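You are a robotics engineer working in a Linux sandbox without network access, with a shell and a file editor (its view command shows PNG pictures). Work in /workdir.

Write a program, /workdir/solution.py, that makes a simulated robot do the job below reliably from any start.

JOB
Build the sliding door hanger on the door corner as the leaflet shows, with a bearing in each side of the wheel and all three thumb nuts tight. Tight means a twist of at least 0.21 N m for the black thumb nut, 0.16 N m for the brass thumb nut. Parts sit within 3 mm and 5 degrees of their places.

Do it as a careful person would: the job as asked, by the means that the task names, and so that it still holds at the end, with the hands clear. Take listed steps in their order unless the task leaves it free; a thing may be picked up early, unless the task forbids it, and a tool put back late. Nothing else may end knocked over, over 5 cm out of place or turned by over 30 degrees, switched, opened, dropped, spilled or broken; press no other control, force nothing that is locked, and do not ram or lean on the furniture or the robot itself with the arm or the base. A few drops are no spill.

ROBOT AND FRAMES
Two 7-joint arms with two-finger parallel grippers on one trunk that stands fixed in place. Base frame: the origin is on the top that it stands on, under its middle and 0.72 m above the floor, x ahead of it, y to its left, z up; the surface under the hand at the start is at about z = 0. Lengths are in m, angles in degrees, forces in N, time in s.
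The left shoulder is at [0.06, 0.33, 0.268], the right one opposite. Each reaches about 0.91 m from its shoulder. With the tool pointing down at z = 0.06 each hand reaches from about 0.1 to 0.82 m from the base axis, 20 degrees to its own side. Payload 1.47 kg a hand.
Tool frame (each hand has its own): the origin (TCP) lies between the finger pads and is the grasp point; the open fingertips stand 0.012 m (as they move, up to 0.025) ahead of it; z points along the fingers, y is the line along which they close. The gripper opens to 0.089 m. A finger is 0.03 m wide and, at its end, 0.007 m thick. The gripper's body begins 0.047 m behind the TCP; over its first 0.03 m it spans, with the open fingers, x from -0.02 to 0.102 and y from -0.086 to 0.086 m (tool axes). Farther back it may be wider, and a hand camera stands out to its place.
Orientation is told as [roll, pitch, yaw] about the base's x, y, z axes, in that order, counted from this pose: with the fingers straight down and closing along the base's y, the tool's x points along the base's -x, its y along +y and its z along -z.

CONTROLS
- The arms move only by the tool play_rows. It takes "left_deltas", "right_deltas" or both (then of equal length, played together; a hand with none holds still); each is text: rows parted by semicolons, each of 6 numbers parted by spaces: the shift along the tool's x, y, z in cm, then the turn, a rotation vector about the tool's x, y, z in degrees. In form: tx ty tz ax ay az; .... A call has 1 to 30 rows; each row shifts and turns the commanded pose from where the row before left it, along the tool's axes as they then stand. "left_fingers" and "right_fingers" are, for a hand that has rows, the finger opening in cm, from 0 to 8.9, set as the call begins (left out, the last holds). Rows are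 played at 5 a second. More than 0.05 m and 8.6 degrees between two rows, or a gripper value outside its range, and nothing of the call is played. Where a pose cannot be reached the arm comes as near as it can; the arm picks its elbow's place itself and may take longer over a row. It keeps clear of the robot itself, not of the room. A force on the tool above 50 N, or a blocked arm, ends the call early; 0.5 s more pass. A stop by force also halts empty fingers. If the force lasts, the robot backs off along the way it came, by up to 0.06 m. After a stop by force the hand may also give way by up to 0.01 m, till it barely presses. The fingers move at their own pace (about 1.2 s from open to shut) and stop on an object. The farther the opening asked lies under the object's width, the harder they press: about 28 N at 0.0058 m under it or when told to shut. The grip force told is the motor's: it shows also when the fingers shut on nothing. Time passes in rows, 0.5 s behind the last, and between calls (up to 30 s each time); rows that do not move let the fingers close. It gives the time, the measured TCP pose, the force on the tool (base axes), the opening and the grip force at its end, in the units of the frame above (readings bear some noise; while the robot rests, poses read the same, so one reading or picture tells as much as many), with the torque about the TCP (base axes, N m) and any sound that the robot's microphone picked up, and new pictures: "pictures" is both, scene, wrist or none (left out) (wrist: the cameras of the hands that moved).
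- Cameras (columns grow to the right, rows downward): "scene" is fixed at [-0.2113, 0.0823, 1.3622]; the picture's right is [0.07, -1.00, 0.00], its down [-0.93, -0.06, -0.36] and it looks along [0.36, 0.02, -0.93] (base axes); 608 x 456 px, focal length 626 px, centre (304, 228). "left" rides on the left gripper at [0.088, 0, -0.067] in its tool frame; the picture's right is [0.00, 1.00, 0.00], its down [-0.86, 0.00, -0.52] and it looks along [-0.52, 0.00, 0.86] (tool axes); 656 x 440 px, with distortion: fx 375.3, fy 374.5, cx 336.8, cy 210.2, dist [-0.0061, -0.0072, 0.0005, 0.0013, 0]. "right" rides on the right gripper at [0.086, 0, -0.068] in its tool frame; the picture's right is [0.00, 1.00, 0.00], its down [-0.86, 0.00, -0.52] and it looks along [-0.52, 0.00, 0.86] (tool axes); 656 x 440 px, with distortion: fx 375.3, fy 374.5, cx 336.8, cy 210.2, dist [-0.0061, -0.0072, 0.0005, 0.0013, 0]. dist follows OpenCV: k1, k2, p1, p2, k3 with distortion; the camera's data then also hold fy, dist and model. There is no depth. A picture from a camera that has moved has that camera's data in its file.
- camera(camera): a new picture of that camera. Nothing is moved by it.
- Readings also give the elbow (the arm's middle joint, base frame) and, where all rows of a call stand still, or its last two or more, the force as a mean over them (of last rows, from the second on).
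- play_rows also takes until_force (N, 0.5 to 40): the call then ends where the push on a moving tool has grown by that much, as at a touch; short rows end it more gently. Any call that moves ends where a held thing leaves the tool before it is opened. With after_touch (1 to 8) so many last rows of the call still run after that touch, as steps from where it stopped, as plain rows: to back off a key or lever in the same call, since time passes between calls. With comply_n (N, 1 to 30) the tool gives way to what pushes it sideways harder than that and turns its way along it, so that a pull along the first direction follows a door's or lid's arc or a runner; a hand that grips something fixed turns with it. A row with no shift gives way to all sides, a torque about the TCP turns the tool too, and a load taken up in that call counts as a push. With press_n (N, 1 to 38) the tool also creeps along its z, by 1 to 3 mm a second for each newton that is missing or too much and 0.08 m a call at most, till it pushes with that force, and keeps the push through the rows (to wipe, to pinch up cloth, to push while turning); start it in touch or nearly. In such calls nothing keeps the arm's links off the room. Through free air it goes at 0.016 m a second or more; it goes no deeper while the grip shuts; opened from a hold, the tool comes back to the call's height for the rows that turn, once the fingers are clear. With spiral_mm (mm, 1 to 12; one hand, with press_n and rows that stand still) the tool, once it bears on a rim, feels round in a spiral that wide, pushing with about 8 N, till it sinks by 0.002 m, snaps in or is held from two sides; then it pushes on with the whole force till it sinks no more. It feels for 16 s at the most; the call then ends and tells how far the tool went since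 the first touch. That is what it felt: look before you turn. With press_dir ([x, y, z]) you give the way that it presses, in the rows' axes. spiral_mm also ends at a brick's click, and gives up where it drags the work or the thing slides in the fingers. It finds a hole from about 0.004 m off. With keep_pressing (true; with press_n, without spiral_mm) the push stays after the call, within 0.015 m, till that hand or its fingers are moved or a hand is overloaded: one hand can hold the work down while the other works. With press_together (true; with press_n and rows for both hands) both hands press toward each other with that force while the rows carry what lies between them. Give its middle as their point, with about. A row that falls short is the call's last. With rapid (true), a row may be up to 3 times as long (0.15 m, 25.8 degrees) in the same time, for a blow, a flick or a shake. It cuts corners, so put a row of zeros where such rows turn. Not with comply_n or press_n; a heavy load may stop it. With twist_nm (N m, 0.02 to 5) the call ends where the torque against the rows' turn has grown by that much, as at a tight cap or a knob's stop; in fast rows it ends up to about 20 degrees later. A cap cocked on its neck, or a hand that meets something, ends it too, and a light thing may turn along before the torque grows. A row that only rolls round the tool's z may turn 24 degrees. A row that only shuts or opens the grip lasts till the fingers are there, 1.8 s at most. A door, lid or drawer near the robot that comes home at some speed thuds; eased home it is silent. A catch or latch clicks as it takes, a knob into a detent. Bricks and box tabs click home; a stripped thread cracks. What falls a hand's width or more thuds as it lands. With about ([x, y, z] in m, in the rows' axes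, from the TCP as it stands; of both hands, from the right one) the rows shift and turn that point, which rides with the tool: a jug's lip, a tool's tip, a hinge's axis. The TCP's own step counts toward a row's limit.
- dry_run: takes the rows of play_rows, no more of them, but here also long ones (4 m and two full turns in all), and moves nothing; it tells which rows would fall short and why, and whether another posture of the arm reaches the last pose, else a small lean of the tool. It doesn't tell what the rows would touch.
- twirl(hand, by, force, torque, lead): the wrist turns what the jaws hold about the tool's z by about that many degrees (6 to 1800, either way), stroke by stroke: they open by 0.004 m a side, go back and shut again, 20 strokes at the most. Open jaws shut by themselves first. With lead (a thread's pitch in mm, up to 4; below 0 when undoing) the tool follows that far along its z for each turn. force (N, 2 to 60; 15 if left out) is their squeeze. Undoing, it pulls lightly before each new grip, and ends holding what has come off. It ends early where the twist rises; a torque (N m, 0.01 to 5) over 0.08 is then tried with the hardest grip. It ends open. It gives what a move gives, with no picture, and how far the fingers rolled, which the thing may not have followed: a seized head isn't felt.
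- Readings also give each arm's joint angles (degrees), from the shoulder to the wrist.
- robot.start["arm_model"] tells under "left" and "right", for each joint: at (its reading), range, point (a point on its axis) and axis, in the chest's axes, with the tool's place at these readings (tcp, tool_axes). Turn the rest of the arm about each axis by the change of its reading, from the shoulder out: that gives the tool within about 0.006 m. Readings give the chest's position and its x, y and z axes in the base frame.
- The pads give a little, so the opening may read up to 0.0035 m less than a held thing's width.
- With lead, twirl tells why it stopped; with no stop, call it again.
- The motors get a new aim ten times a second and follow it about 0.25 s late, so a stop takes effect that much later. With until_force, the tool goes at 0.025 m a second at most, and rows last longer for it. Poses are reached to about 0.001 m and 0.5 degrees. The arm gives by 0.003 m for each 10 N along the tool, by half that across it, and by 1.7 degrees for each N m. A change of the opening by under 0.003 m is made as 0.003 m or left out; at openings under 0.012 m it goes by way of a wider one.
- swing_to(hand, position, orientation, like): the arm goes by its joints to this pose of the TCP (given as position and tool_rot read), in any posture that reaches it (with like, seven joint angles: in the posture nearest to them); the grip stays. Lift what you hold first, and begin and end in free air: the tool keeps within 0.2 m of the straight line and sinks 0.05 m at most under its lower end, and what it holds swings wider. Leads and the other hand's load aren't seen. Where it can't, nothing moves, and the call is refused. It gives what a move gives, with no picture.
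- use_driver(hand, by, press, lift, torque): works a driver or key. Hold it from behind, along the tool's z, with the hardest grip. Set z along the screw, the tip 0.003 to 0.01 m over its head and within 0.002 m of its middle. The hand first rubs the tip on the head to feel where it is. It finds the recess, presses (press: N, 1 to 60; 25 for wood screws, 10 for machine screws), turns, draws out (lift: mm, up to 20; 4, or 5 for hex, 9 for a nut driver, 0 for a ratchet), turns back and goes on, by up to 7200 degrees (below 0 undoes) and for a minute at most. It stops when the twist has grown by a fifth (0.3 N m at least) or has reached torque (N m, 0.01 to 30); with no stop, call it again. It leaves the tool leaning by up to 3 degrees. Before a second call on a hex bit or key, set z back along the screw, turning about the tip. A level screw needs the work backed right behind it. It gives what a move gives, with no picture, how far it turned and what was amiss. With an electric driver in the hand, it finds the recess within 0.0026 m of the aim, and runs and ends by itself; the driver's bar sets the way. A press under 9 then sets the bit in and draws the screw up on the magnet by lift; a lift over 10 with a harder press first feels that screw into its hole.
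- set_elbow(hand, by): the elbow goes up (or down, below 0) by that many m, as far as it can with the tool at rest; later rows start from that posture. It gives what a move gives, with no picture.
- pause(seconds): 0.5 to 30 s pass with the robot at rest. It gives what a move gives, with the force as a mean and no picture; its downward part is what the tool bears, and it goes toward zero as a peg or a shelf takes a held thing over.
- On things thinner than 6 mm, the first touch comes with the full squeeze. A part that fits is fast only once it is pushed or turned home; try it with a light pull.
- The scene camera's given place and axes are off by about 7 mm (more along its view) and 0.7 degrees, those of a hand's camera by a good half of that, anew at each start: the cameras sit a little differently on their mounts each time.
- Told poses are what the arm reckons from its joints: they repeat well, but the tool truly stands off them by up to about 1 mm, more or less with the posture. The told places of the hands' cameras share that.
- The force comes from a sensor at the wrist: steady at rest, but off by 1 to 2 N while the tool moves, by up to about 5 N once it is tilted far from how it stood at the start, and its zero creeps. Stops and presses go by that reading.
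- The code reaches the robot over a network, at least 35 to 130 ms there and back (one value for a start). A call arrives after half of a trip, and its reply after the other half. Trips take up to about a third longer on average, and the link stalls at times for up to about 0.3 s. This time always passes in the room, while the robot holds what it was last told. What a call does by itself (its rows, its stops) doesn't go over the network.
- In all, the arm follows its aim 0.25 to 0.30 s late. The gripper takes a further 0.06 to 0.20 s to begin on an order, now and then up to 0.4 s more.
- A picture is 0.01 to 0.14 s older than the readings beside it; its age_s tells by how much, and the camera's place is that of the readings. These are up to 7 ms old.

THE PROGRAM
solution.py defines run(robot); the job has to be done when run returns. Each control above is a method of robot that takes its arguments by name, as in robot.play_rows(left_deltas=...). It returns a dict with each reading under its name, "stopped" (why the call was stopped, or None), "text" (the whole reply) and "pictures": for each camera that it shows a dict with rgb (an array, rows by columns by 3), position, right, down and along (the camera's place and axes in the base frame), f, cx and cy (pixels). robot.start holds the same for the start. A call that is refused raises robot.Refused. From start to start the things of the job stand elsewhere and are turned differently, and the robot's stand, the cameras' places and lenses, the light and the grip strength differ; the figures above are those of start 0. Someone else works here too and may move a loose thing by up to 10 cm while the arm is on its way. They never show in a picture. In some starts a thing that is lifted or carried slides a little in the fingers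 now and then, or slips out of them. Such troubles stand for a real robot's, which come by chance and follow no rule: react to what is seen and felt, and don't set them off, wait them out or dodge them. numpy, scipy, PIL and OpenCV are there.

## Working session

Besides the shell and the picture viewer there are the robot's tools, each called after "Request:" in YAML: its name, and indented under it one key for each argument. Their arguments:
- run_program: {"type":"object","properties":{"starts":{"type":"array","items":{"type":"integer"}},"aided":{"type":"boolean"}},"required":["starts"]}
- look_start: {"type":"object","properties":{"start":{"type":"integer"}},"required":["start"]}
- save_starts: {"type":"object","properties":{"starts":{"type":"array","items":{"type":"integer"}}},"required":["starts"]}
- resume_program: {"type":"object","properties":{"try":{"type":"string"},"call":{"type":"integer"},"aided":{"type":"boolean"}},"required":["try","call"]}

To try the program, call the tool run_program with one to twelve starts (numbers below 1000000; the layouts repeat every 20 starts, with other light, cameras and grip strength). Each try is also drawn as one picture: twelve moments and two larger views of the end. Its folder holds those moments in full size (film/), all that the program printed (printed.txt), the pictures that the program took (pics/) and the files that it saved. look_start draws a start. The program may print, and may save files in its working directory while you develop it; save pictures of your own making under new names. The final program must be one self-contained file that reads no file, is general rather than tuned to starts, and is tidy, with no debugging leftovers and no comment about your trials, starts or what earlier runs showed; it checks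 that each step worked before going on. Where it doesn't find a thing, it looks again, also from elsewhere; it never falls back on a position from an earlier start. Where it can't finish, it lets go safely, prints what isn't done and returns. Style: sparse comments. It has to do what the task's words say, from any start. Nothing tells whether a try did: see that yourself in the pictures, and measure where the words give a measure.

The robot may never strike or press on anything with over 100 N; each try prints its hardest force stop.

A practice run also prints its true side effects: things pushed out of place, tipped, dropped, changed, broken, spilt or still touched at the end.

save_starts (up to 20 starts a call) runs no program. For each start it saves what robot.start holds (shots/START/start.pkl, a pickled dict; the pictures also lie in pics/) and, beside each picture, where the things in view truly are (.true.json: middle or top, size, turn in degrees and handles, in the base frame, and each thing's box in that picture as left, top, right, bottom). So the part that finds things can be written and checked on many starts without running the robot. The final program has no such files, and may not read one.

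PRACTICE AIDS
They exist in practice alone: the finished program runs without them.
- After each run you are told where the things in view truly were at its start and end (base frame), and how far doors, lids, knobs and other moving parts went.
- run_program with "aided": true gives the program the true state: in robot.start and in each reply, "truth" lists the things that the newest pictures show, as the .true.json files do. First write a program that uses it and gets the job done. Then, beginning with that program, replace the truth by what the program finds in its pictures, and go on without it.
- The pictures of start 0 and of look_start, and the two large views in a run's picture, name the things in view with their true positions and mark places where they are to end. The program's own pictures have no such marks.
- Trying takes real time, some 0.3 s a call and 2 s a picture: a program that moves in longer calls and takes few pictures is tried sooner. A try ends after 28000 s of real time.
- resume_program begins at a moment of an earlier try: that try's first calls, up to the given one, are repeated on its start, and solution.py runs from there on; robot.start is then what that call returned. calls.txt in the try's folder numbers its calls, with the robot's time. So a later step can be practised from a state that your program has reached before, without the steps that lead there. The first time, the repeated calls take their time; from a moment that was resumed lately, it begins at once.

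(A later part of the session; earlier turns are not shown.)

```bash
cd /workdir && cat src/40_arm.py src/45_plan.py
```

```text
# ---- The arms


class Setback(Exception):
    """Something went wrong that another try may mend."""


def hand_pose(at, yaw, lean=0.0):
    return Pose(np.array(at, float), turn("yz", (lean, yaw)) @ FINGERS_DOWN)


class Arm:
    def __init__(self, robot, side, readings):
        self.robot, self.side, self.readings = robot, side, readings
        self.sign = 1 if side == "left" else -1
        self.bias = np.zeros(3)
        self.fixture = None
        self.sightings = []
        picture = robot.camera(camera=side)["pictures"][side]
        self.eye = Eye(self.pose.inverse() @ told_place(picture))

    def read(self, name):
        return np.array(self.readings[f"{self.side}_{name}"])

    @property
    def pose(self):
        return Pose(self.read("position") + self.bias, turn("xyz", self.read("tool_rot")) @ FINGERS_DOWN)

    @property
    def opening(self):
        return float(self.read("opening"))

    def holds(self, kind):
        return self.read("finger_force") > 8 and -0.0045 < self.opening - 2 * kind.radius < 0.0025

    def look(self):
        picture = self.robot.camera(camera=self.side)["pictures"][self.side]
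        view = View(picture, self.eye, self.opening, self.fixture)
        DEV.picture(self, view, picture)  #D
        self.sightings.append((self.pose.shifted(-self.bias), view.told))
        return view

    def learn_mount(self):
        """Tell the constant offset of the position reading from the camera's place on the tool."""
        terms = np.vstack([np.c_[tool.axes, np.eye(3)[:, :2]] for tool, _ in self.sightings])
        offsets = np.concatenate([camera.at - tool.at for tool, camera in self.sightings])
        solution = np.linalg.lstsq(terms, offsets, rcond=None)[0]
        axes = Rotation.from_matrix([tool.axes.T @ camera.axes for tool, camera in self.sightings]).mean()
        self.eye.mount, self.bias = Pose(solution[:3], axes.as_matrix()), np.r_[solution[3:], 0]

    def command(self, control, **arguments):
        """Run a control and tell why it stopped early, if it did."""
        try:
            reply = getattr(self.robot, control)(**arguments)
        except self.robot.Refused as refusal:
            raise Setback(f"{control} was refused: {refusal}") from refusal
        self.readings.update(reply)
        DEV.command(self, control, arguments, reply)  #D
        return reply["stopped"]

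    def rows(self, poses):
        steps = [before.inverse() @ after for before, after in zip([self.pose] + poses, poses)]
        rows = [np.r_[100 * step.at, Rotation.from_matrix(step.axes).as_rotvec(degrees=True)] for step in steps]
        return {f"{self.side}_deltas": ";".join(" ".join(f"{value:.4f}" for value in row) for row in rows)}

    def play(self, poses, opening=None, **options):
        if opening is not None:
            options[f"{self.side}_fingers"] = 100 * float(np.clip(opening, 0, 0.089))
        for first in range(0, len(poses), 30):
            stopped = self.command("play_rows", **self.rows(poses[first:first + 30]), **options)
            if stopped:
                return stopped
        return None

    def set_fingers(self, opening):
        return self.play([self.pose] * 2, opening)

    def polar(self, pose):
        """Reach, azimuth and height about the shoulder; roll, lean and the wrist's turn from that azimuth."""
        offset = pose.at - SHOULDER[self.side]
        roll, lean, yaw = Rotation.from_matrix(pose.axes @ FINGERS_DOWN).as_euler("xyz", degrees=True)
        azimuth = bearing_of(offset)
        return np.array([np.hypot(*offset[:2]), azimuth, pose.at[2], roll, lean, (yaw - azimuth) % 360])

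    def from_polar(self, reach, azimuth, z, roll, lean, wrist):
        return Pose(SHOULDER[self.side] * [1, 1, 0] + turn("z", azimuth) @ [reach, 0, z],
                    turn("xyz", (roll, lean, wrist + azimuth)) @ FINGERS_DOWN)

    def arc(self, start, end):
        """Poses that swing round the shoulder and keep the wrist within its range."""
        a, b = self.polar(start), self.polar(end)
        change = b - a
        length = np.linalg.norm([change[0], np.radians(change[1]) * max(a[0], b[0]), change[2]])
        angle = abs(change[1] + change[5]) + np.hypot(change[3], change[4])
        count = int(max(length / 0.04, angle / 7.5)) + 1
        return [self.from_polar(*(a + change * (k + 1) / count)) for k in range(count)]

    @staticmethod
    def line(start, end, step=0.03, angle_step=7.5):
        rotation = Rotation.from_matrix(end.axes @ start.axes.T).as_rotvec()
        shift = end.at - start.at
        count = int(max(np.linalg.norm(shift) / step, np.degrees(np.linalg.norm(rotation)) / angle_step)) + 1
        return [Pose(start.at + shift * k / count, spin(rotation * k / count) @ start.axes)
                for k in range(1, count + 1)]

    def may_reach(self, pose):
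        return (0.15 < self.wrist_distance(pose) < 0.63 and 25 < self.polar(pose)[5] < 335
                and self.from_other_shoulder(pose) > 0.19)

    def wrist_distance(self, pose):
        to_shoulder = SHOULDER[self.side] - pose([0, 0, -0.247])
        sideways = to_shoulder - pose.axes[:, 2] * (to_shoulder @ pose.axes[:, 2])
        return np.linalg.norm(to_shoulder - 0.076 * sideways / np.linalg.norm(sideways))

    def from_other_shoulder(self, pose):
        return np.linalg.norm((pose.at - SHOULDER[self.side] * [1, -1, 1])[:2])

    def reaches(self, poses):
        """Whether a dry run along these poses keeps up with all of them."""
        stride = len(poses) // 29 + 1
        try:
            reply = self.robot.dry_run(**self.rows(poses[::-stride][::-1]))
        except self.robot.Refused:
            return False
        DEV.log("dry", self.side, poses[-1].at, self.polar(poses[-1])[3:], reply["text"][:110])  #D
        return "would fall short" not in reply["text"]

    def follow(self, poses, opening=None):
        stopped = self.play(poses + poses[-1:], opening)
        if stopped:
            raise Setback(stopped)
        if np.linalg.norm(self.pose.at - poses[-1].at) > 0.008:
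            raise Setback(f"the {self.side} hand fell short of its aim")

    def move(self, target, step=0.03):
        self.follow(self.line(self.pose, target, step))

    def drawn_in(self, pose):
        """The pose, moved toward the shoulder if the arm would be stretched there."""
        inward = (SHOULDER[self.side] - pose.at) * [1, 1, 0]
        return pose.shifted(inward / np.linalg.norm(inward) * max(0.0, self.wrist_distance(pose) - 0.625))

    def rise(self, height):
        """Draw back along the fingers up to this height."""
        if self.pose.at[2] < height - 0.002:
            back = (height - self.pose.at[2]) / min(-0.5, self.pose.axes[2, 2])
            self.move(self.drawn_in(self.pose @ level(0, 0, back)))

    def steer(self, target, point):
        """The target for a fine move: it leaves a small lean alone, since the joints stick, and aims a tool point."""
        axes = self.pose.axes
        if axes[:, 2] @ target.axes[:, 2] < np.cos(np.radians(1.0)):
            return target
        axes = turn("z", self.polar(target)[[1, 5]].sum() - self.polar(self.pose)[[1, 5]].sum()) @ axes
        return Pose(target(point) - axes @ point, axes)

    def feel(self, target, force, step=0.001):
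        """Move gently until something pushes back; tells whether it did."""
        stopped = self.play(self.line(self.pose, target, step), until_force=force)
        if stopped and "left the tool" in stopped:
            raise Setback(stopped)
        return bool(stopped)

    def ease(self, free_force):
        """Give way until the tool bears no more than it did in free air."""
        for _ in range(5):
            load = self.read("force") - free_force
            if np.linalg.norm(load) < 1.8:
                return
            self.play([self.pose.shifted(np.clip(0.0004 * load, -0.003, 0.003))] * 2)

    def roll_to(self, wrist):
        here = self.polar(self.pose)
        turns = np.linspace(here[5], wrist, int(abs(wrist - here[5]) / 22) + 2)[1:]
        self.follow([self.from_polar(*here[:5], turned) for turned in turns])

    def swing(self, target):
        """Go by the joints into the plain elbow-up posture."""
        _, azimuth, _, roll, lean, wrist = self.polar(target)
        stopped = self.command("swing_to", hand=self.side, position=list(target.at),
                               orientation=[roll, lean, wrap(wrist + azimuth)],
                               like=[-self.sign * azimuth, 5, 0, 120, 0, 55, self.sign * (wrist - 180)])
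        if stopped:
            raise Setback(stopped)

    @property
    def parking(self):
        return self.from_polar(0.40, self.sign * 35, 0.25, 0, 0, 180)


# ---- Keeping clear of things

MARGINS = (0.001, 0.002, 0.004, 0.008, 0.016)


def hand_points(opening, width):
    """Points on the underside of the hand, with the space that the fingers sweep as they close to width."""
    def sheet(xs, ys, z):
        return [(x, side * y, z) for x in xs for y in ys for side in (-1, 1)]
    across, tip = np.linspace(-0.015, 0.015, 9), tip_length(width)
    return np.array(sheet(across, np.linspace(width / 2, opening / 2 + 0.007, 5), tip)
                    + sheet(across, [opening / 2 + 0.014], tip - 0.02)
                    + sheet(across, [opening / 2 + 0.024], tip - 0.045)
                    + sheet(np.linspace(-0.022, 0.022, 6), np.linspace(0, 0.086, 11), -0.04)
                    + sheet(np.linspace(0.03, 0.104, 10), np.linspace(0, 0.05, 7), -0.04)
                    + sheet([-0.045, 0.115], np.linspace(0, 0.05, 4), -0.075) + sheet([-0.055, 0.07], [0, 0.05], -0.2))


class Terrain:
    """A height map of all that stands on the table."""

    def __init__(self, fixture, leaflet, wood, parts):
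        self.map = Map()
        self.spots = spots = np.dstack([self.map.xy, np.zeros_like(wood)])
        local = fixture.inverse()(spots)
        layers = [TRAY_TOP * wood, BOARD_TOP * within(local, BOARD), DOOR_TOP * within(local, DOOR)]
        layers += [1.0 * (local[..., 0] > WALL), TRAY_TOP * ~within(local, BENCH)]
        layers += [(POST_TOP + 0.001) * (np.hypot(local[..., 0], local[..., 1] - y) < 0.006) for y in POSTS]
        layers += [(2 * part.pose.at[2] - part.floor) * part.covers(spots, 0.0) for part in parts]
        if leaflet is not None:
            local = leaflet.inverse()(spots)
            slope = np.clip((local[..., 0] + 0.006) / np.tan(np.radians(LEAFLET_LEAN)), 0, LEAFLET_TOP + 0.005)
            layers.append(slope * within(local, (0, LEAFLET_DEPTH, -LEAFLET_HALF, LEAFLET_HALF), 0.006))
        layers += [0.05 * (np.linalg.norm(self.map.xy - at[:2], axis=2) < 0.066)
                   for at in (*SHOULDER.values(), np.zeros(3))]
        self.heights = np.max(layers, axis=0).astype(np.float32)
        self.grown = {}

    def headroom(self, points, margin):
        """How far the points stay above whatever lies within margin of them."""
        if margin not in self.grown:
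            size = 2 * int(margin / self.map.cell) + 1
            self.grown[margin] = cv2.dilate(self.heights, cv2.getStructuringElement(cv2.MORPH_ELLIPSE, (size, size)))
        cells = np.round((points[:, :2] - self.map.corner) / self.map.cell).astype(int)
        cells = np.clip(cells, 0, np.array(self.heights.shape) - 1)
        return np.min(points[:, 2] - self.grown[margin][cells[:, 0], cells[:, 1]])

    def leeway(self, points):
        """The widest margin that the points keep from everything, 0 if they touch something."""
        return max([0.0] + [margin for margin in MARGINS if self.headroom(points, margin) > -0.0001])

    def free_spots(self, clearance):
        """Places on the bare table in front of the robot."""
        room = cv2.distanceTransform((self.heights == 0).astype(np.uint8), cv2.DIST_L2, 5)[::10, ::10] * self.map.cell
        spots = self.spots[::10, ::10]
        return spots[within(spots, (0.17, 0.50, -0.50, 0.50)) & (room > clearance)]


@dataclass
class Grasp:
    """The hand's yaw and lean, how far it holds the part off the pads' middle, and its opening on the way."""
    yaw: float
    lean: float = 0.0
    shift: float = 0.0
    opening: float = 0.0


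def fitting_bite(part, lean, bite):
    """Only the pegs leave room under a part, and leaning fingers need all of a low part's height."""
    if abs(part.floor - PEG_SEAT) < 0.003:
        return bite
    low = part.pose.at[2] - part.floor < 0.01 and part.kind is not STRAP
    return 0.0003 if (lean and low) or part.pose.tilt > 20 else max(bite, 0.0003)


def grasp_pose(part, grasp, bite):
    """The tool's pose with its lowest fingertip corner just above the floor; leaning, it holds near that corner."""
    kind, axes = part.kind, hand_pose((0, 0, 0), grasp.yaw, grasp.lean).axes
    aim = part.pose([0, 0, 0.015 if kind is BOLT and part.pose.tilt < 20 else 0])
    corner_height, slope = part.floor + fitting_bite(part, grasp.lean, bite), max(abs(axes[2, 0]), 1e-6)
    inset = (aim[2] - corner_height) * (0.45 / slope + 0.55 * slope)
    aim = aim + (np.sign(axes[2, 0]) * max(0.0, 0.015 - inset) + grasp.shift) * axes[:, 0]
    corner = aim[2] + tip_length(2 * kind.radius) * axes[2, 2] - 0.015 * slope
    return Pose(aim + axes[:, 2] * (corner_height - corner) / axes[2, 2], axes)


def square_grasps(part):
    """The grasps in which the fingers close squarely on the part."""
    if part.kind is STRAP:
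        yaws, leans = part.pose.yaw + np.array([90, 270]), (-8, 8, -13, 13, -18, 18, -23, 23)
    elif part.pose.tilt < 8:
        yaws, leans = range(0, 360, 10), (-8, -15, -20, -25, -30, -34)
    else:
        yaws = bearing_of(part.pose.axes[:, 2]) + np.array([0, 180])
        leans = (-34, -30, -20, -10, 10, 20, 30, 40, 50, 55, 60)
    shifts = (0.0,) if part.kind in (BOLT, STRAP) else (0.0, -0.009, 0.009)
    return ([Grasp(yaw, 0, shift) for yaw in yaws for shift in shifts]
            + [Grasp(yaw, lean) for yaw in yaws for lean in leans])


def righting(kind, axis):
    """The hand's lean that best stands up a part with this axis in the tool's frame, and the tilt that remains."""
    options = []
    for side in (1,) if kind in (BOLT, BLACK_NUT, BRASS_NUT) else (1, -1):
        wanted = np.degrees(np.arctan2(side * axis[0], -side * axis[2]))
        lean = np.clip(wanted, -34, 60 if kind is BOLT else 45)
        options.append((lean, abs(wanted - lean)))
    return min(options, key=lambda option: option[1])
```

```bash
cd /workdir && sed -n 1,330p src/50_job.py
```

```text
# ---- The job


@dataclass(eq=False)
class Step:
    """One part's place on the fixture: heights are those of its underside."""
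    kind: Kind
    along: float
    seat: float
    bite: float  # how far above the underside the fingertips hold it
    ledge: float = 0.0  # where the fingertips come to rest
    tight: float = 0.0
    pitch_mm: float = 0.0

    @property
    def entry(self):
        return BOARD_TOP if self.kind is BOLT else POST_TOP + 0.001 * (self.along < POSTS[1])

    @property
    def yaws(self):
        return range(0, 360, {BOLT: 60, STRAP: 360}.get(self.kind, 15))

    def accepts(self, held):
        """Whether the part can be mounted as it sits in the fingers."""
        centred = abs(held.pose.at[0]) < 0.003 or not self.tight
        return centred and held.pose.tilt < (26 if self.kind is STRAP else 7)

    def pose(self, fixture, underside, yaw=0.0):
        return fixture @ level(0, self.along, underside + self.kind.height / 2, yaw)


STEPS = (Step(BOLT, 0.0, POCKET_FLOOR, 0.030),
         Step(BEARING, 0.0, 0.0195, 0.002),
         Step(WHEEL, 0.0, 0.0205, 0.004),
         Step(BEARING, 0.0, 0.035, 0.004, ledge=WHEEL_TOP),
         Step(SPACER, 0.0, 0.043, 0.002),
         Step(STRAP, 0.0975, DOOR_TOP, 0.001),
         Step(BRASS_WASHER, 0.0, 0.058, -0.0025, ledge=0.058),
         *(Step(BLACK_WASHER, y, 0.058, -0.0025, ledge=0.058) for y in POSTS[1:]),
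         *(Step(BLACK_NUT, y, 0.061, 0.004, tight=0.21, pitch_mm=1.25) for y in POSTS[1:]),
         Step(BRASS_NUT, 0.0, 0.061, 0.004, tight=0.16, pitch_mm=1.5))

# Stations to look from: x, y toward the arm's own side, and the wrist turns taken there.
ROUND = (45, 135, 225, 315)
SURVEY = ((0.32, 0.42, ROUND), (0.34, 0.11, ROUND[::-1]), (0.47, 0.08, (180,)), (0.23, 0.13, (150, 230)))
WIDE_SURVEY = tuple((x, y, (60, 180, 300)) for x, y in ((0.22, 0.58), (0.48, 0.52), (0.50, 0.28), (0.28, 0.28),
                                                        (0.46, 0.04), (0.22, 0.04)))
LOOKOUT, LOW_TRAVEL, TRIES = 0.30, 0.105, 9

# Offsets at which a part is tried on its post; the camera is least sure along the tool's x.
PECKS = sorted(((0.0007 * (i + j % 2 / 2), 0.0006 * j, 0.0) for i in range(-6, 6) for j in range(-2, 3)),
               key=lambda offset: np.hypot(offset[0], 2.1 * offset[1]))[:36]


class Unfinished(Exception):
    """The job cannot go on."""


class Job:
    def __init__(self, robot):
        readings = dict(robot.start)
        self.arms = [Arm(robot, side, readings) for side in SHOULDER]
        self.arm = self.fixture = self.leaflet = self.wood = self.held = self.last_place = None
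        self.loose, self.missed, self.done, self.at_post = [], [], [], False

    def terrain(self, without=None):
        built = [Part(step.kind, step.pose(self.fixture, step.seat), 1.0) for step in self.done]
        return Terrain(self.fixture, self.leaflet, self.wood, built + [p for p in self.loose if p is not without])

    def body(self, opening):
        """The points of the hand, and of what it holds, that must stay clear of things."""
        points = hand_points(opening, opening)
        return points if self.held is None else np.vstack([points, self.held.pose(self.held.kind.edges[:, :3])])

    def route(self, target, opening):
        """The lowest way across that clears everything."""
        arm, terrain, body = self.arm, self.terrain(), self.body(opening)
        for height in np.arange(LOW_TRAVEL, LOOKOUT + 0.03, 0.02):
            start, end = (arm.drawn_in(pose.shifted(UP * max(0, height - pose.at[2]))) for pose in (arm.pose, target))
            across = arm.arc(start, end)
            swept = [pose for a, b in zip([start] + across, across) for pose in arm.line(a, b, 0.012)]
            if terrain.headroom(np.vstack([pose(body) for pose in swept]), 0.008) > 0.012:
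                break
        return arm.line(arm.pose, start) + across + arm.line(end, target, 0.02)

    def travel(self, target, opening=None):
        self.arm.follow(self.route(target, opening or self.arm.opening), opening)

    def engage(self, arm):
        """Park the other arm, so that this one has the table to itself."""
        if self.arm not in (arm, None):
            if self.fixture is None:
                self.arm.follow(self.arm.arc(self.arm.pose, self.arm.parking))
            else:
                self.travel(self.arm.parking)
            self.arm.swing(self.arm.parking)
        self.arm = arm

    # -- Looking

    def look_round(self, at, wrists):
        arm, views = self.arm, []
        first = hand_pose(at, wrists[0] + bearing_of(np.array(at) - SHOULDER[arm.side]))
        if self.wood is None:
            arm.rise(min(at[2], LOOKOUT))
            arm.follow(arm.arc(arm.pose, first))
        else:
            self.travel(first, 0.089)
        for wrist in wrists:
            if views:
                arm.roll_to(wrist)
            views.append(arm.look())
        return views

    def tour(self, stations):
        views = []
        for arm in sorted(self.arms, key=lambda arm: arm is not self.arm):
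            self.engage(arm)
            for x, y, wrists in stations:
                views += self.look_round((x, arm.sign * y, LOOKOUT), wrists)
        return views

    def survey(self):
        """Find the fixture, the leaflet and the parts, and calibrate both cameras on the fixture."""
        for arm in self.arms[::-1]:
            arm.swing(arm.from_polar(0.29, arm.sign * 23, 0.32, 0, 0, 90))
        views = self.tour(SURVEY)
        for arm in self.arms:
            arm.learn_mount()
            learn_cast([view for view in views if view.eye is arm.eye])
        if not self.calibrate(views, find_fixture(views)):
            views += self.tour(WIDE_SURVEY)
            if not self.calibrate(views, find_fixture(views)):
                raise Unfinished("the door corner was not found")
        self.leaflet = find_leaflet(views, self.fixture)[0]
        self.take_stock(views)
        for arm in sorted(self.arms, key=lambda arm: arm is not self.arm):
            self.engage(arm)
            views += self.look_round(self.fixture([0, 0.07, 0.16]), (300, 220, 140, 60))
        self.calibrate(views, self.fixture)
        DEV.survey(self, views)  #D

    def calibrate(self, views, guess):
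        fits = []
        for arm in self.arms:
            own = [view for view in views if view.eye is arm.eye]
            fits.append(calibrate(own, guess))
            if support(own, FIXTURE_EDGES, fits[-1])[0] < 0.45:
                return False
        for arm, pose in zip(self.arms, fits):
            arm.fixture = pose
        self.fixture = level(*(fits[0].at + fits[1].at) / 2, (fits[0].yaw + fits[1].yaw) / 2)
        return True

    def is_loose(self, part):
        """False for what is already on the fixture, and for the fixture's own screws and studs."""
        spot = self.fixture.inverse()(part.pose.at)
        if not within(spot, BENCH) or any(np.hypot(*(spot[:2] - fixed)) < 0.008 for fixed in SCREWS):
            return False
        taken = {step.along for step in self.done} | set(POSTS[1:])
        return all(np.hypot(spot[0], spot[1] - y) > 0.01 for y in taken)

    def take_stock(self, views, near=None, tipped_kind=None):
        """Bring the list of loose parts up to date, near one place or all over the table."""
        for view in views:
            view.mask_fingers(0.003)
            view.mask(leaflet_corners(self.leaflet))
        table = Map() if near is None else Map(near[0] - 0.24, near[0] + 0.24, near[1] - 0.24, near[1] + 0.24)
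        found = list(filter(self.is_loose, find_parts(views, table, self.fixture, tipped_kind)))
        older = [replace(part, score=part.score * (0.9 if np.linalg.norm(part.pose.at - near) < 0.15 else 1.0))
                 for part in self.loose if near is not None]
        self.loose = surest(found + older)
        table = Map()
        spots = np.dstack([table.xy, np.zeros(table.xy.shape[:2])])
        if near is None:
            self.wood = table.blend(views, "wood", TRAY_TOP) > 0.6
        self.wood &= ~within(self.fixture.inverse()(spots), BOARD, 0.03)
        for part in found:
            self.wood &= ~(part.covers(spots, 0.012) & (part.floor < 0.005))
        DEV.stock(self, found)  #D

    def clear_of_leaflet(self, place):
        return np.array([min(place[0], self.fixture.at[0] + 0.18), place[1], 0.0])

    def look_near(self, place):
        arm = min(self.arms, key=lambda arm: np.linalg.norm(place - SHOULDER[arm.side]) - 0.2 * (arm is self.arm))
        self.engage(arm)
        reach, azimuth = arm.polar(hand_pose(self.clear_of_leaflet(place), 0))[:2]
        station = arm.from_polar(np.clip(reach, 0.22, 0.56), np.clip(azimuth, -70, 70), 0.25, 0, 0, 180)
        return self.look_round(station.at, (80, 180, 280))

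    def look_slantwise(self, place):
        """Views from all sides, which also show a part that stands on its edge."""
        arm, terrain, views, place = self.arm, self.terrain(), [], self.clear_of_leaflet(place)
        for wrist in range(315, 44, -45):
            pose = hand_pose(place + UP * 0.16, bearing_of(place - SHOULDER[arm.side]) + wrist) @ level(0.07, 0, 0)
            if (arm.may_reach(pose) and terrain.leeway(pose(self.body(0.089))) >= 0.016
                    and arm.reaches(self.route(pose, 0.089))):
                self.travel(pose, 0.089)
                views.append(arm.look())
        return views

    def known(self, kind, least=CLEAR):
        """The loose parts of this kind, the surest first, but for those that twice proved not to be there."""
        def refuted(part):
            return sum(other.kind is kind and other.covers(part.pose.at, 0.0) for other in self.missed) > 1
        parts = [part for part in self.loose if part.kind is kind and part.score > least and not refuted(part)]
        return sorted(parts, key=lambda part: -part.score)

    def inspect(self, place, kind):
        """Look over a place, and harder if a part of this kind is still missing."""
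        views = self.look_near(place)
        self.take_stock(views, place)
        if len(self.known(kind)) < sum(step.kind is kind for step in STEPS[len(self.done):]):
            self.take_stock(views + self.look_slantwise(place), place, kind)

    def locate(self, kind):
        """The likeliest loose part of this kind; the search widens until one is seen clearly."""
        place, self.last_place = self.last_place, None
        if place is not None:
            self.inspect(place, kind)
        for stations in (None, SURVEY, WIDE_SURVEY):
            if stations and not self.known(kind):
                self.take_stock(self.tour(stations), tipped_kind=kind)
            for part in self.known(kind, DOUBTFUL)[:3]:
                if not self.known(kind):
                    self.inspect(part.pose.at, kind)
        if not self.known(kind):
            raise Unfinished(f"no {kind.name} was found")
        return self.known(kind)[0]

    def confirm(self, part):
        """Check from close by that the part is there, and where exactly."""
        view = self.arm.look()
        seen = sight(view, part)
        DEV.fit("confirm", view, seen, part)  #D
        if seen.score < 0.42:
            self.loose.remove(part)
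            self.missed.append(part)
            self.last_place = part.pose.at
            raise Setback("it is not where it was seen")
        part.pose = seen.pose

    # -- Picking up and setting down

    def grasps(self, part, step):
        """Cost, arm and grasp for each grasp that fits; roomy and upright ones cost least."""
        kind, terrain, width = part.kind, self.terrain(part), 2 * part.kind.radius
        for grasp in square_grasps(part):
            pose = grasp_pose(part, grasp, step.bite)
            arms = [arm for arm in self.arms if arm.may_reach(pose)]
            tilt_left = righting(kind, part.pose.axes[:, 2] @ pose.axes)[1]
            if not arms or tilt_left > (10 if kind is BOLT else 50):
                continue
            rooms = [(0.06 / min(0.008, leeway) + extra, width + slack) for slack, extra in ((0.014, 0), (0.007, 10))
                     if (leeway := terrain.leeway(pose(hand_points(width + slack, width))))]
            if not rooms:
                continue
            cost, grasp.opening = min(rooms)
            line_of_sight = np.linspace(pose([0.087, 0, -0.1]), part.pose.at + UP * 0.004, 12)[:-1]
            cost += 30 * (terrain.headroom(line_of_sight, 0.004) < 0) + 25 * bool(grasp.shift) + abs(grasp.lean)
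            grip = Part(kind, pose.inverse() @ part.pose, 1.0)
            for arm in arms:
                direct = step.accepts(grip) and any(
                    arm.may_reach(step.pose(self.fixture, step.entry, yaw) @ grip.pose.inverse()) for yaw in step.yaws)
                yield cost + tilt_left / 2 + self.strain(arm, pose) + 80 * (not direct), arm, grasp

    def choose_grasp(self, part, step):
        options, misses = list(self.grasps(part, step)), dict.fromkeys(self.arms, 0)
        while options and sum(misses.values()) < 80:
            option = min(options, key=lambda option: option[0] + 20 * (misses[option[1]] // 5))
            options.remove(option)
            _, arm, grasp = option
            self.engage(arm)
            pose = grasp_pose(part, grasp, step.bite)
            above = pose @ level(0, 0, -0.09)
            if arm.reaches(self.route(above, grasp.opening) + arm.line(above, pose) + [pose.shifted(UP * 0.008)]):
                DEV.log("grasp", part.kind.name, part.pose.at, arm.side, grasp.yaw, grasp.lean, grasp.shift, grasp.opening, "cost", _, list(misses.values()))  #D
                return grasp
            misses[arm] += 1
        self.loose.remove(part)
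        raise Setback("no hand can get at it")

    def strain(self, arm, pose):
        reach, *_, wrist = arm.polar(pose)
        crowding = max(0, 0.26 - arm.from_other_shoulder(pose)) + 2 * max(0, 0.17 - arm.wrist_distance(pose))
        return 12 * ((wrist - 180) / 150) ** 2 + 100 * max(0, reach - 0.5) + 600 * crowding + 4 * (arm is not self.arm)

    def pick(self, part, step):
        kind, grasp = part.kind, self.choose_grasp(part, step)
        bite = fitting_bite(part, grasp.lean, step.bite)
        arm, first_yaw, top = self.arm, part.pose.yaw, 2 * (part.pose.at[2] - part.floor) - bite

        def aim(back):
            follow = wrap(part.pose.yaw - first_yaw) if kind is STRAP else 0.0
            return grasp_pose(part, replace(grasp, yaw=grasp.yaw + follow), bite) @ level(0, 0, -back)
        self.travel(aim(0.09), grasp.opening)
        self.confirm(part)
        arm.move(aim(top + 0.025))
        self.confirm(part)
        arm.move(aim(top + 0.006), 0.004)
        self.last_place = part.pose.at
        self.loose.remove(part)
        on_floor = abs(bite) < 0.0005
        if arm.feel(arm.steer(aim(-0.003 * on_floor), [0, 0, 0.022]), 4, 0.001 if on_floor else 0.0015):
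            if arm.pose.at[2] > aim(0).at[2] + 0.003:
                raise Setback("the fingers met something on their way down")
            arm.move(arm.pose.shifted(UP * (0.0006 if on_floor else 0.0015)))
        arm.set_fingers(2 * kind.radius - 0.008)
        if not arm.holds(kind):
            raise Setback("the fingers did not close on it")
        grip = arm.pose.inverse() @ part.pose
        self.held = Part(kind, Pose(grip.at * [1, 0, 1], grip.axes), part.score)
        if kind is not BOLT and part.pose.tilt < 8:
            quarter = 90 * round(grip.yaw / 90) if kind is STRAP else 0
            self.held.pose.axes = hand_pose((0, 0, 0), 0, grasp.lean).axes.T @ turn("z", -quarter)
        lifted = arm.pose.shifted(UP * 0.008)
        arm.follow(arm.line(arm.pose, lifted, 0.003) + arm.line(lifted, lifted @ level(0, 0, -0.05), 0.015))
        self.check_grip()

    def check_grip(self):
        """Measure how the part now sits between the fingers."""
        arm, kind = self.arm, self.held.kind
        if not arm.holds(kind):
            raise Setback("it slipped from the fingers")
        view = arm.look()
        view.fixture = None
        seen = in_hand(view, self.held)
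        DEV.fit("held", view, Part(kind, view.tool @ seen.pose, seen.score), Part(kind, view.tool @ self.held.pose, 0))  #D
        self.held = seen
```

```bash
cd /workdir && sed -n 331,800p src/50_job.py
```

```text
    @property
    def underside(self):
        return (self.arm.pose @ self.held.pose).at[2] - self.held.kind.height / 2

    def release(self):
        arm = self.arm
        arm.set_fingers(arm.opening + 0.010)
        self.held = None
        arm.follow(arm.line(arm.pose, arm.pose @ level(0, 0, -0.075), 0.015))

    def resting_poses(self, lean):
        """Poses in which the leaning hand lowers what it holds onto a free spot, the handiest first."""
        arm, body = self.arm, self.body(self.arm.opening)
        spots = [spot for spot in self.terrain().free_spots(0.05)
                 if 0.26 < arm.polar(hand_pose(spot, 0))[0] < 0.48 and arm.from_other_shoulder(level(*spot)) > 0.26]
        spots.sort(key=lambda spot: np.linalg.norm(spot - arm.pose.at))
        poses = []
        for yaw in range(0, 360, 20):
            hand = hand_pose((0, 0, 0), yaw, lean)
            offset = np.r_[hand(self.held.pose.at)[:2], hand(body)[:, 2].min()]
            poses += [hand.shifted(spot - offset) for spot in spots[:160:2]]
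        poses = [pose for pose in poses if arm.may_reach(pose) and arm.may_reach(pose @ level(0, 0, -0.14))]
        return sorted(poses, key=lambda pose: self.strain(arm, pose) + 30 * np.linalg.norm(pose.at - arm.pose.at))

    def set_down(self):
        """Stand the held part on a free spot, or let it tip flat there, so that it can be taken squarely."""
        arm, kind, terrain = self.arm, self.held.kind, self.terrain()
        lean, tilt_left = righting(kind, self.held.pose.axes[:, 2])
        body = self.body(arm.opening + 0.01)
        for pose in self.resting_poses(lean):
            above = pose.shifted(UP * 0.012)
            if (terrain.leeway(pose.shifted(UP * 0.003)(body)) >= 0.016
                    and arm.reaches(self.route(above, arm.opening) + [pose] + arm.line(pose, pose @ level(0, 0, -0.1)))):
                break
        else:
            raise Unfinished(f"there is no free spot for the {kind.name}")
        self.travel(above)
        arm.feel(pose.shifted(UP * -0.008), 3)
        rest = arm.pose @ self.held.pose
        self.release()
        self.last_place = rest.at
        if tilt_left < 5 and kind is not STRAP:
            self.last_place = None
            self.loose.append(Part(kind, level(*rest.at[:2], kind.height / 2, rest.yaw), 1.0))

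    # -- Building

    def mounting_yaw(self, step):
        """The part's turn at its place that suits the hand best."""
        arm, terrain, options = self.arm, self.terrain(), []
        for yaw in step.yaws:
            pose = step.pose(arm.fixture, step.entry, yaw) @ self.held.pose.inverse()
            if arm.may_reach(pose) and terrain.leeway(pose(hand_points(arm.opening + 0.01, arm.opening)[-200:])):
                options.append((abs(wrap(pose.yaw - arm.fixture.yaw - 180)) / 15 + self.strain(arm, pose), yaw))
        if not options:
            raise Setback("the hand cannot bring it to its place this way round")
        return min(options)[1]

    def mount(self, step):
        """Bring the held part onto its post, or into its pocket, and down to its seat."""
        arm, yaw, aside = self.arm, self.mounting_yaw(step), np.zeros(3)

        def aim(underside, fine=True):
            target = step.pose(arm.fixture, underside, yaw).shifted(aside) @ self.held.pose.inverse()
            return arm.steer(target, self.held.pose([0, 0, -step.kind.height / 2])) if fine else target

        def is_in():
            return self.underside < step.entry - (0.002 if step.tight else 0.003)
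        self.travel(aim(step.entry + 0.015, fine=False))
        free_force, self.at_post = arm.read("force"), True
        for number, peck in enumerate(PECKS[:5] if step.kind is BOLT else PECKS):
            if number % 9 == 0:
                arm.rise(aim(step.entry + 0.013).at[2])
                self.check_grip()
                if not step.accepts(self.held):
                    raise Setback("it has turned in the fingers")
            arm.rise(aim(step.entry + 0.003).at[2])
            aside = turn("z", arm.pose.yaw) @ peck
            arm.move(aim(step.entry + 0.003), 0.001)
            for force in (3, 5):
                if not is_in():
                    arm.feel(aim(step.entry - 0.007), force, 0.0008)
                    DEV.log("entry", step.kind.name, number, "under", self.underside - step.entry, "off", (arm.pose.at - aim(0).at)[:2])  #D
            if not is_in() and (step.kind is BOLT or number % 18 == 17):
                self.feel_for_hole(8, 3, free_force)
                DEV.log("spiral", step.kind.name, "under", self.underside - step.entry, "off", (arm.pose.at - aim(0).at)[:2])  #D
            if is_in():
                break
        else:
            raise Setback("it does not go in")
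        self.last_place = step.pose(arm.fixture, 0).at
        if step.tight:
            self.tighten(step)
        else:
            self.lower(step, aim, free_force)
        self.release()

    def feel_for_hole(self, force, width_mm, free_force):
        arm = self.arm
        stopped = arm.play([arm.pose] * 2, press_n=force, spiral_mm=width_mm, press_dir=list(-arm.pose.axes[2]))
        if stopped and "left the tool" in stopped:
            raise Setback(stopped)
        arm.ease(free_force)

    def lower(self, step, aim, free_force):
        arm = self.arm

        def goal():
            fingertips = arm.pose.at[2] - tip_length(arm.opening)
            return max(step.seat, step.ledge - (fingertips - self.underside))

        def is_down():
            return self.underside < goal() + 0.0018
        if self.underside > goal() + 0.014:
            arm.feel(aim(goal() + 0.01), 5, 0.003)
        for force in (4, 7, 10, 14):
            if self.underside > goal() + 0.0008:
                arm.feel(aim(goal() - 0.001 - 0.0004 * force), force)
            DEV.log("lower", step.kind.name, "short", self.underside - goal(), "off", (arm.pose.at - aim(0).at)[:2])  #D
            if force > 4 and not is_down():
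                self.check_grip()
            if force > 4 and not is_down():
                self.feel_for_hole(force + 2, 1.5, free_force)
            if is_down():
                return arm.ease(free_force)
        raise Setback("it sticks above its seat")

    def over_post(self, step, fingertips, yaw):
        post = min(POSTS, key=lambda along: abs(along - step.along))
        return hand_pose(self.arm.fixture([0, post, fingertips + tip_length(2 * step.kind.radius)]), yaw)

    def tighten(self, step):
        """Run the nut down in short bouts, setting the hand back on it between them, until it proves tight."""
        arm, self.held, reserve = self.arm, None, 0.10
        for bout in range(1, 10):
            stopped = arm.command("twirl", hand=arm.side, by=800, lead=step.pitch_mm, torque=0.08)
            DEV.log("twirl", step.kind.name, "off", arm.pose.at - self.over_post(step, step.seat + step.bite, 0).at, stopped)  #D
            if stopped and "twist" not in stopped:
                raise Setback(stopped)
            if stopped:
                arm.roll_to(230)
            to_go = 0 if stopped else max(0.0, 0.007 - 0.0022 * step.pitch_mm * bout)
            arm.move(self.over_post(step, step.seat + step.bite + to_go, arm.pose.yaw), 0.001)
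            if stopped and self.withstands(step.kind, step.tight + reserve):
                return
            reserve = max(0.025, reserve - 0.025 * bool(stopped))
        raise Setback("it does not get tight")

    def withstands(self, kind, torque):
        """Turn the nut on with the hardest grip; tells whether the twist rose to this torque.

        The jaws shut within the same call, so that the twist is counted from nought.
        """
        arm, opening = self.arm, self.arm.opening
        stopped = arm.play([arm.pose @ level(0, 0, 0, 2.5 * max(0, row - 4)) for row in range(30)], 0, twist_nm=torque)
        on_nut = arm.holds(kind)
        DEV.log("twist", kind.name, torque, on_nut, arm.polar(arm.pose)[5], stopped)  #D
        arm.set_fingers(opening)
        return bool(on_nut and stopped and "torque" in stopped)

    def mend(self, step):
        """Press down a part that was left short of its seat, or go on tightening a nut."""
        arm, kind, self.at_post = self.arm, step.kind, False
        if kind is BOLT:
            return
        opening, height = (2 * kind.radius + 0.014, step.bite + 0.003) if step.tight else (0.014, kind.height - 0.001)
        self.travel(self.over_post(step, POST_TOP + 0.045, 180), opening)
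        arm.feel(self.over_post(step, step.seat + height, 180), 6, 0.002)
        if step.tight:
            arm.set_fingers(2 * kind.radius - 0.008)
            if not arm.holds(kind):
                raise Setback("it is not on its post")
            self.tighten(step)
        self.release()

    def is_seated(self, step):
        """Look whether the part sits at its place, from other sides too if need be."""
        arm = self.arm
        expected = step.pose(arm.fixture, step.seat)
        for side in (None, 180, 240, 130):
            if side:
                self.travel(hand_pose(expected.at * [1, 1, 0] + UP * 0.135, side), 0.06)
            view = arm.look()
            seen = on_post(view, step.kind, expected)
            DEV.fit("seated", view, seen, Part(step.kind, expected, 0))  #D
            if seen.score > (0.3 if step.seat > DOOR_TOP else 0.42) and abs(seen.pose.at[2] - expected.at[2]) < 0.0025:
                return True
        return False

    def back_off(self):
        """Lift clear after a setback, and put down whatever is still held."""
        arm = self.arm
        if self.held is not None and not arm.holds(self.held.kind):
            self.last_place, self.held = arm.pose.at * [1, 1, 0], None
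            self.at_post = np.linalg.norm(self.last_place - self.fixture([0, STEPS[len(self.done)].along, 0])) < 0.05
        if self.held is None and arm.read("finger_force") > 8:
            arm.set_fingers(arm.opening + 0.012)
        arm.rise(0.135)
        if self.held is not None:
            self.set_down()
            self.at_post = False

    def carry_out(self, step):
        for _ in range(TRIES):
            try:
                self.back_off()
                if self.at_post:
                    self.mend(step)
                else:
                    self.pick(self.locate(step.kind), step)
                    if not step.accepts(self.held):
                        continue
                    self.mount(step)
                if not self.is_seated(step):
                    raise Setback("it is not seen at its place")
                self.last_place, self.at_post = None, False
                self.done.append(step)
                DEV.done(self, step)  #D
                return
            except Setback as setback:
                print(f"{step.kind.name}: {setback}")
                DEV.log("SETBACK", step.kind.name, setback)  #D
        raise Unfinished(f"the {step.kind.name} could not be fitted")

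    def withdraw(self):
        """Leave both hands empty and clear of the work."""
        try:
            if self.wood is not None:
                self.back_off()
                self.travel(self.arm.parking, 0.089)
        except (Setback, Unfinished) as trouble:
            print(f"The hand could not be parked: {trouble}")

    def build(self):
        try:
            if self.wood is None:
                self.survey()
            for step in STEPS[len(self.done):]:
                self.carry_out(step)
            print("The hanger is built and its three thumb nuts are tight.")
        except (Setback, Unfinished) as trouble:
            print(f"Stopped: {trouble}. Not fitted: {', '.join(step.kind.name for step in STEPS[len(self.done):])}.")
        self.withdraw()


def run(robot):
    robot = DEV.wrap(robot)  #D
    Job(robot).build()
```

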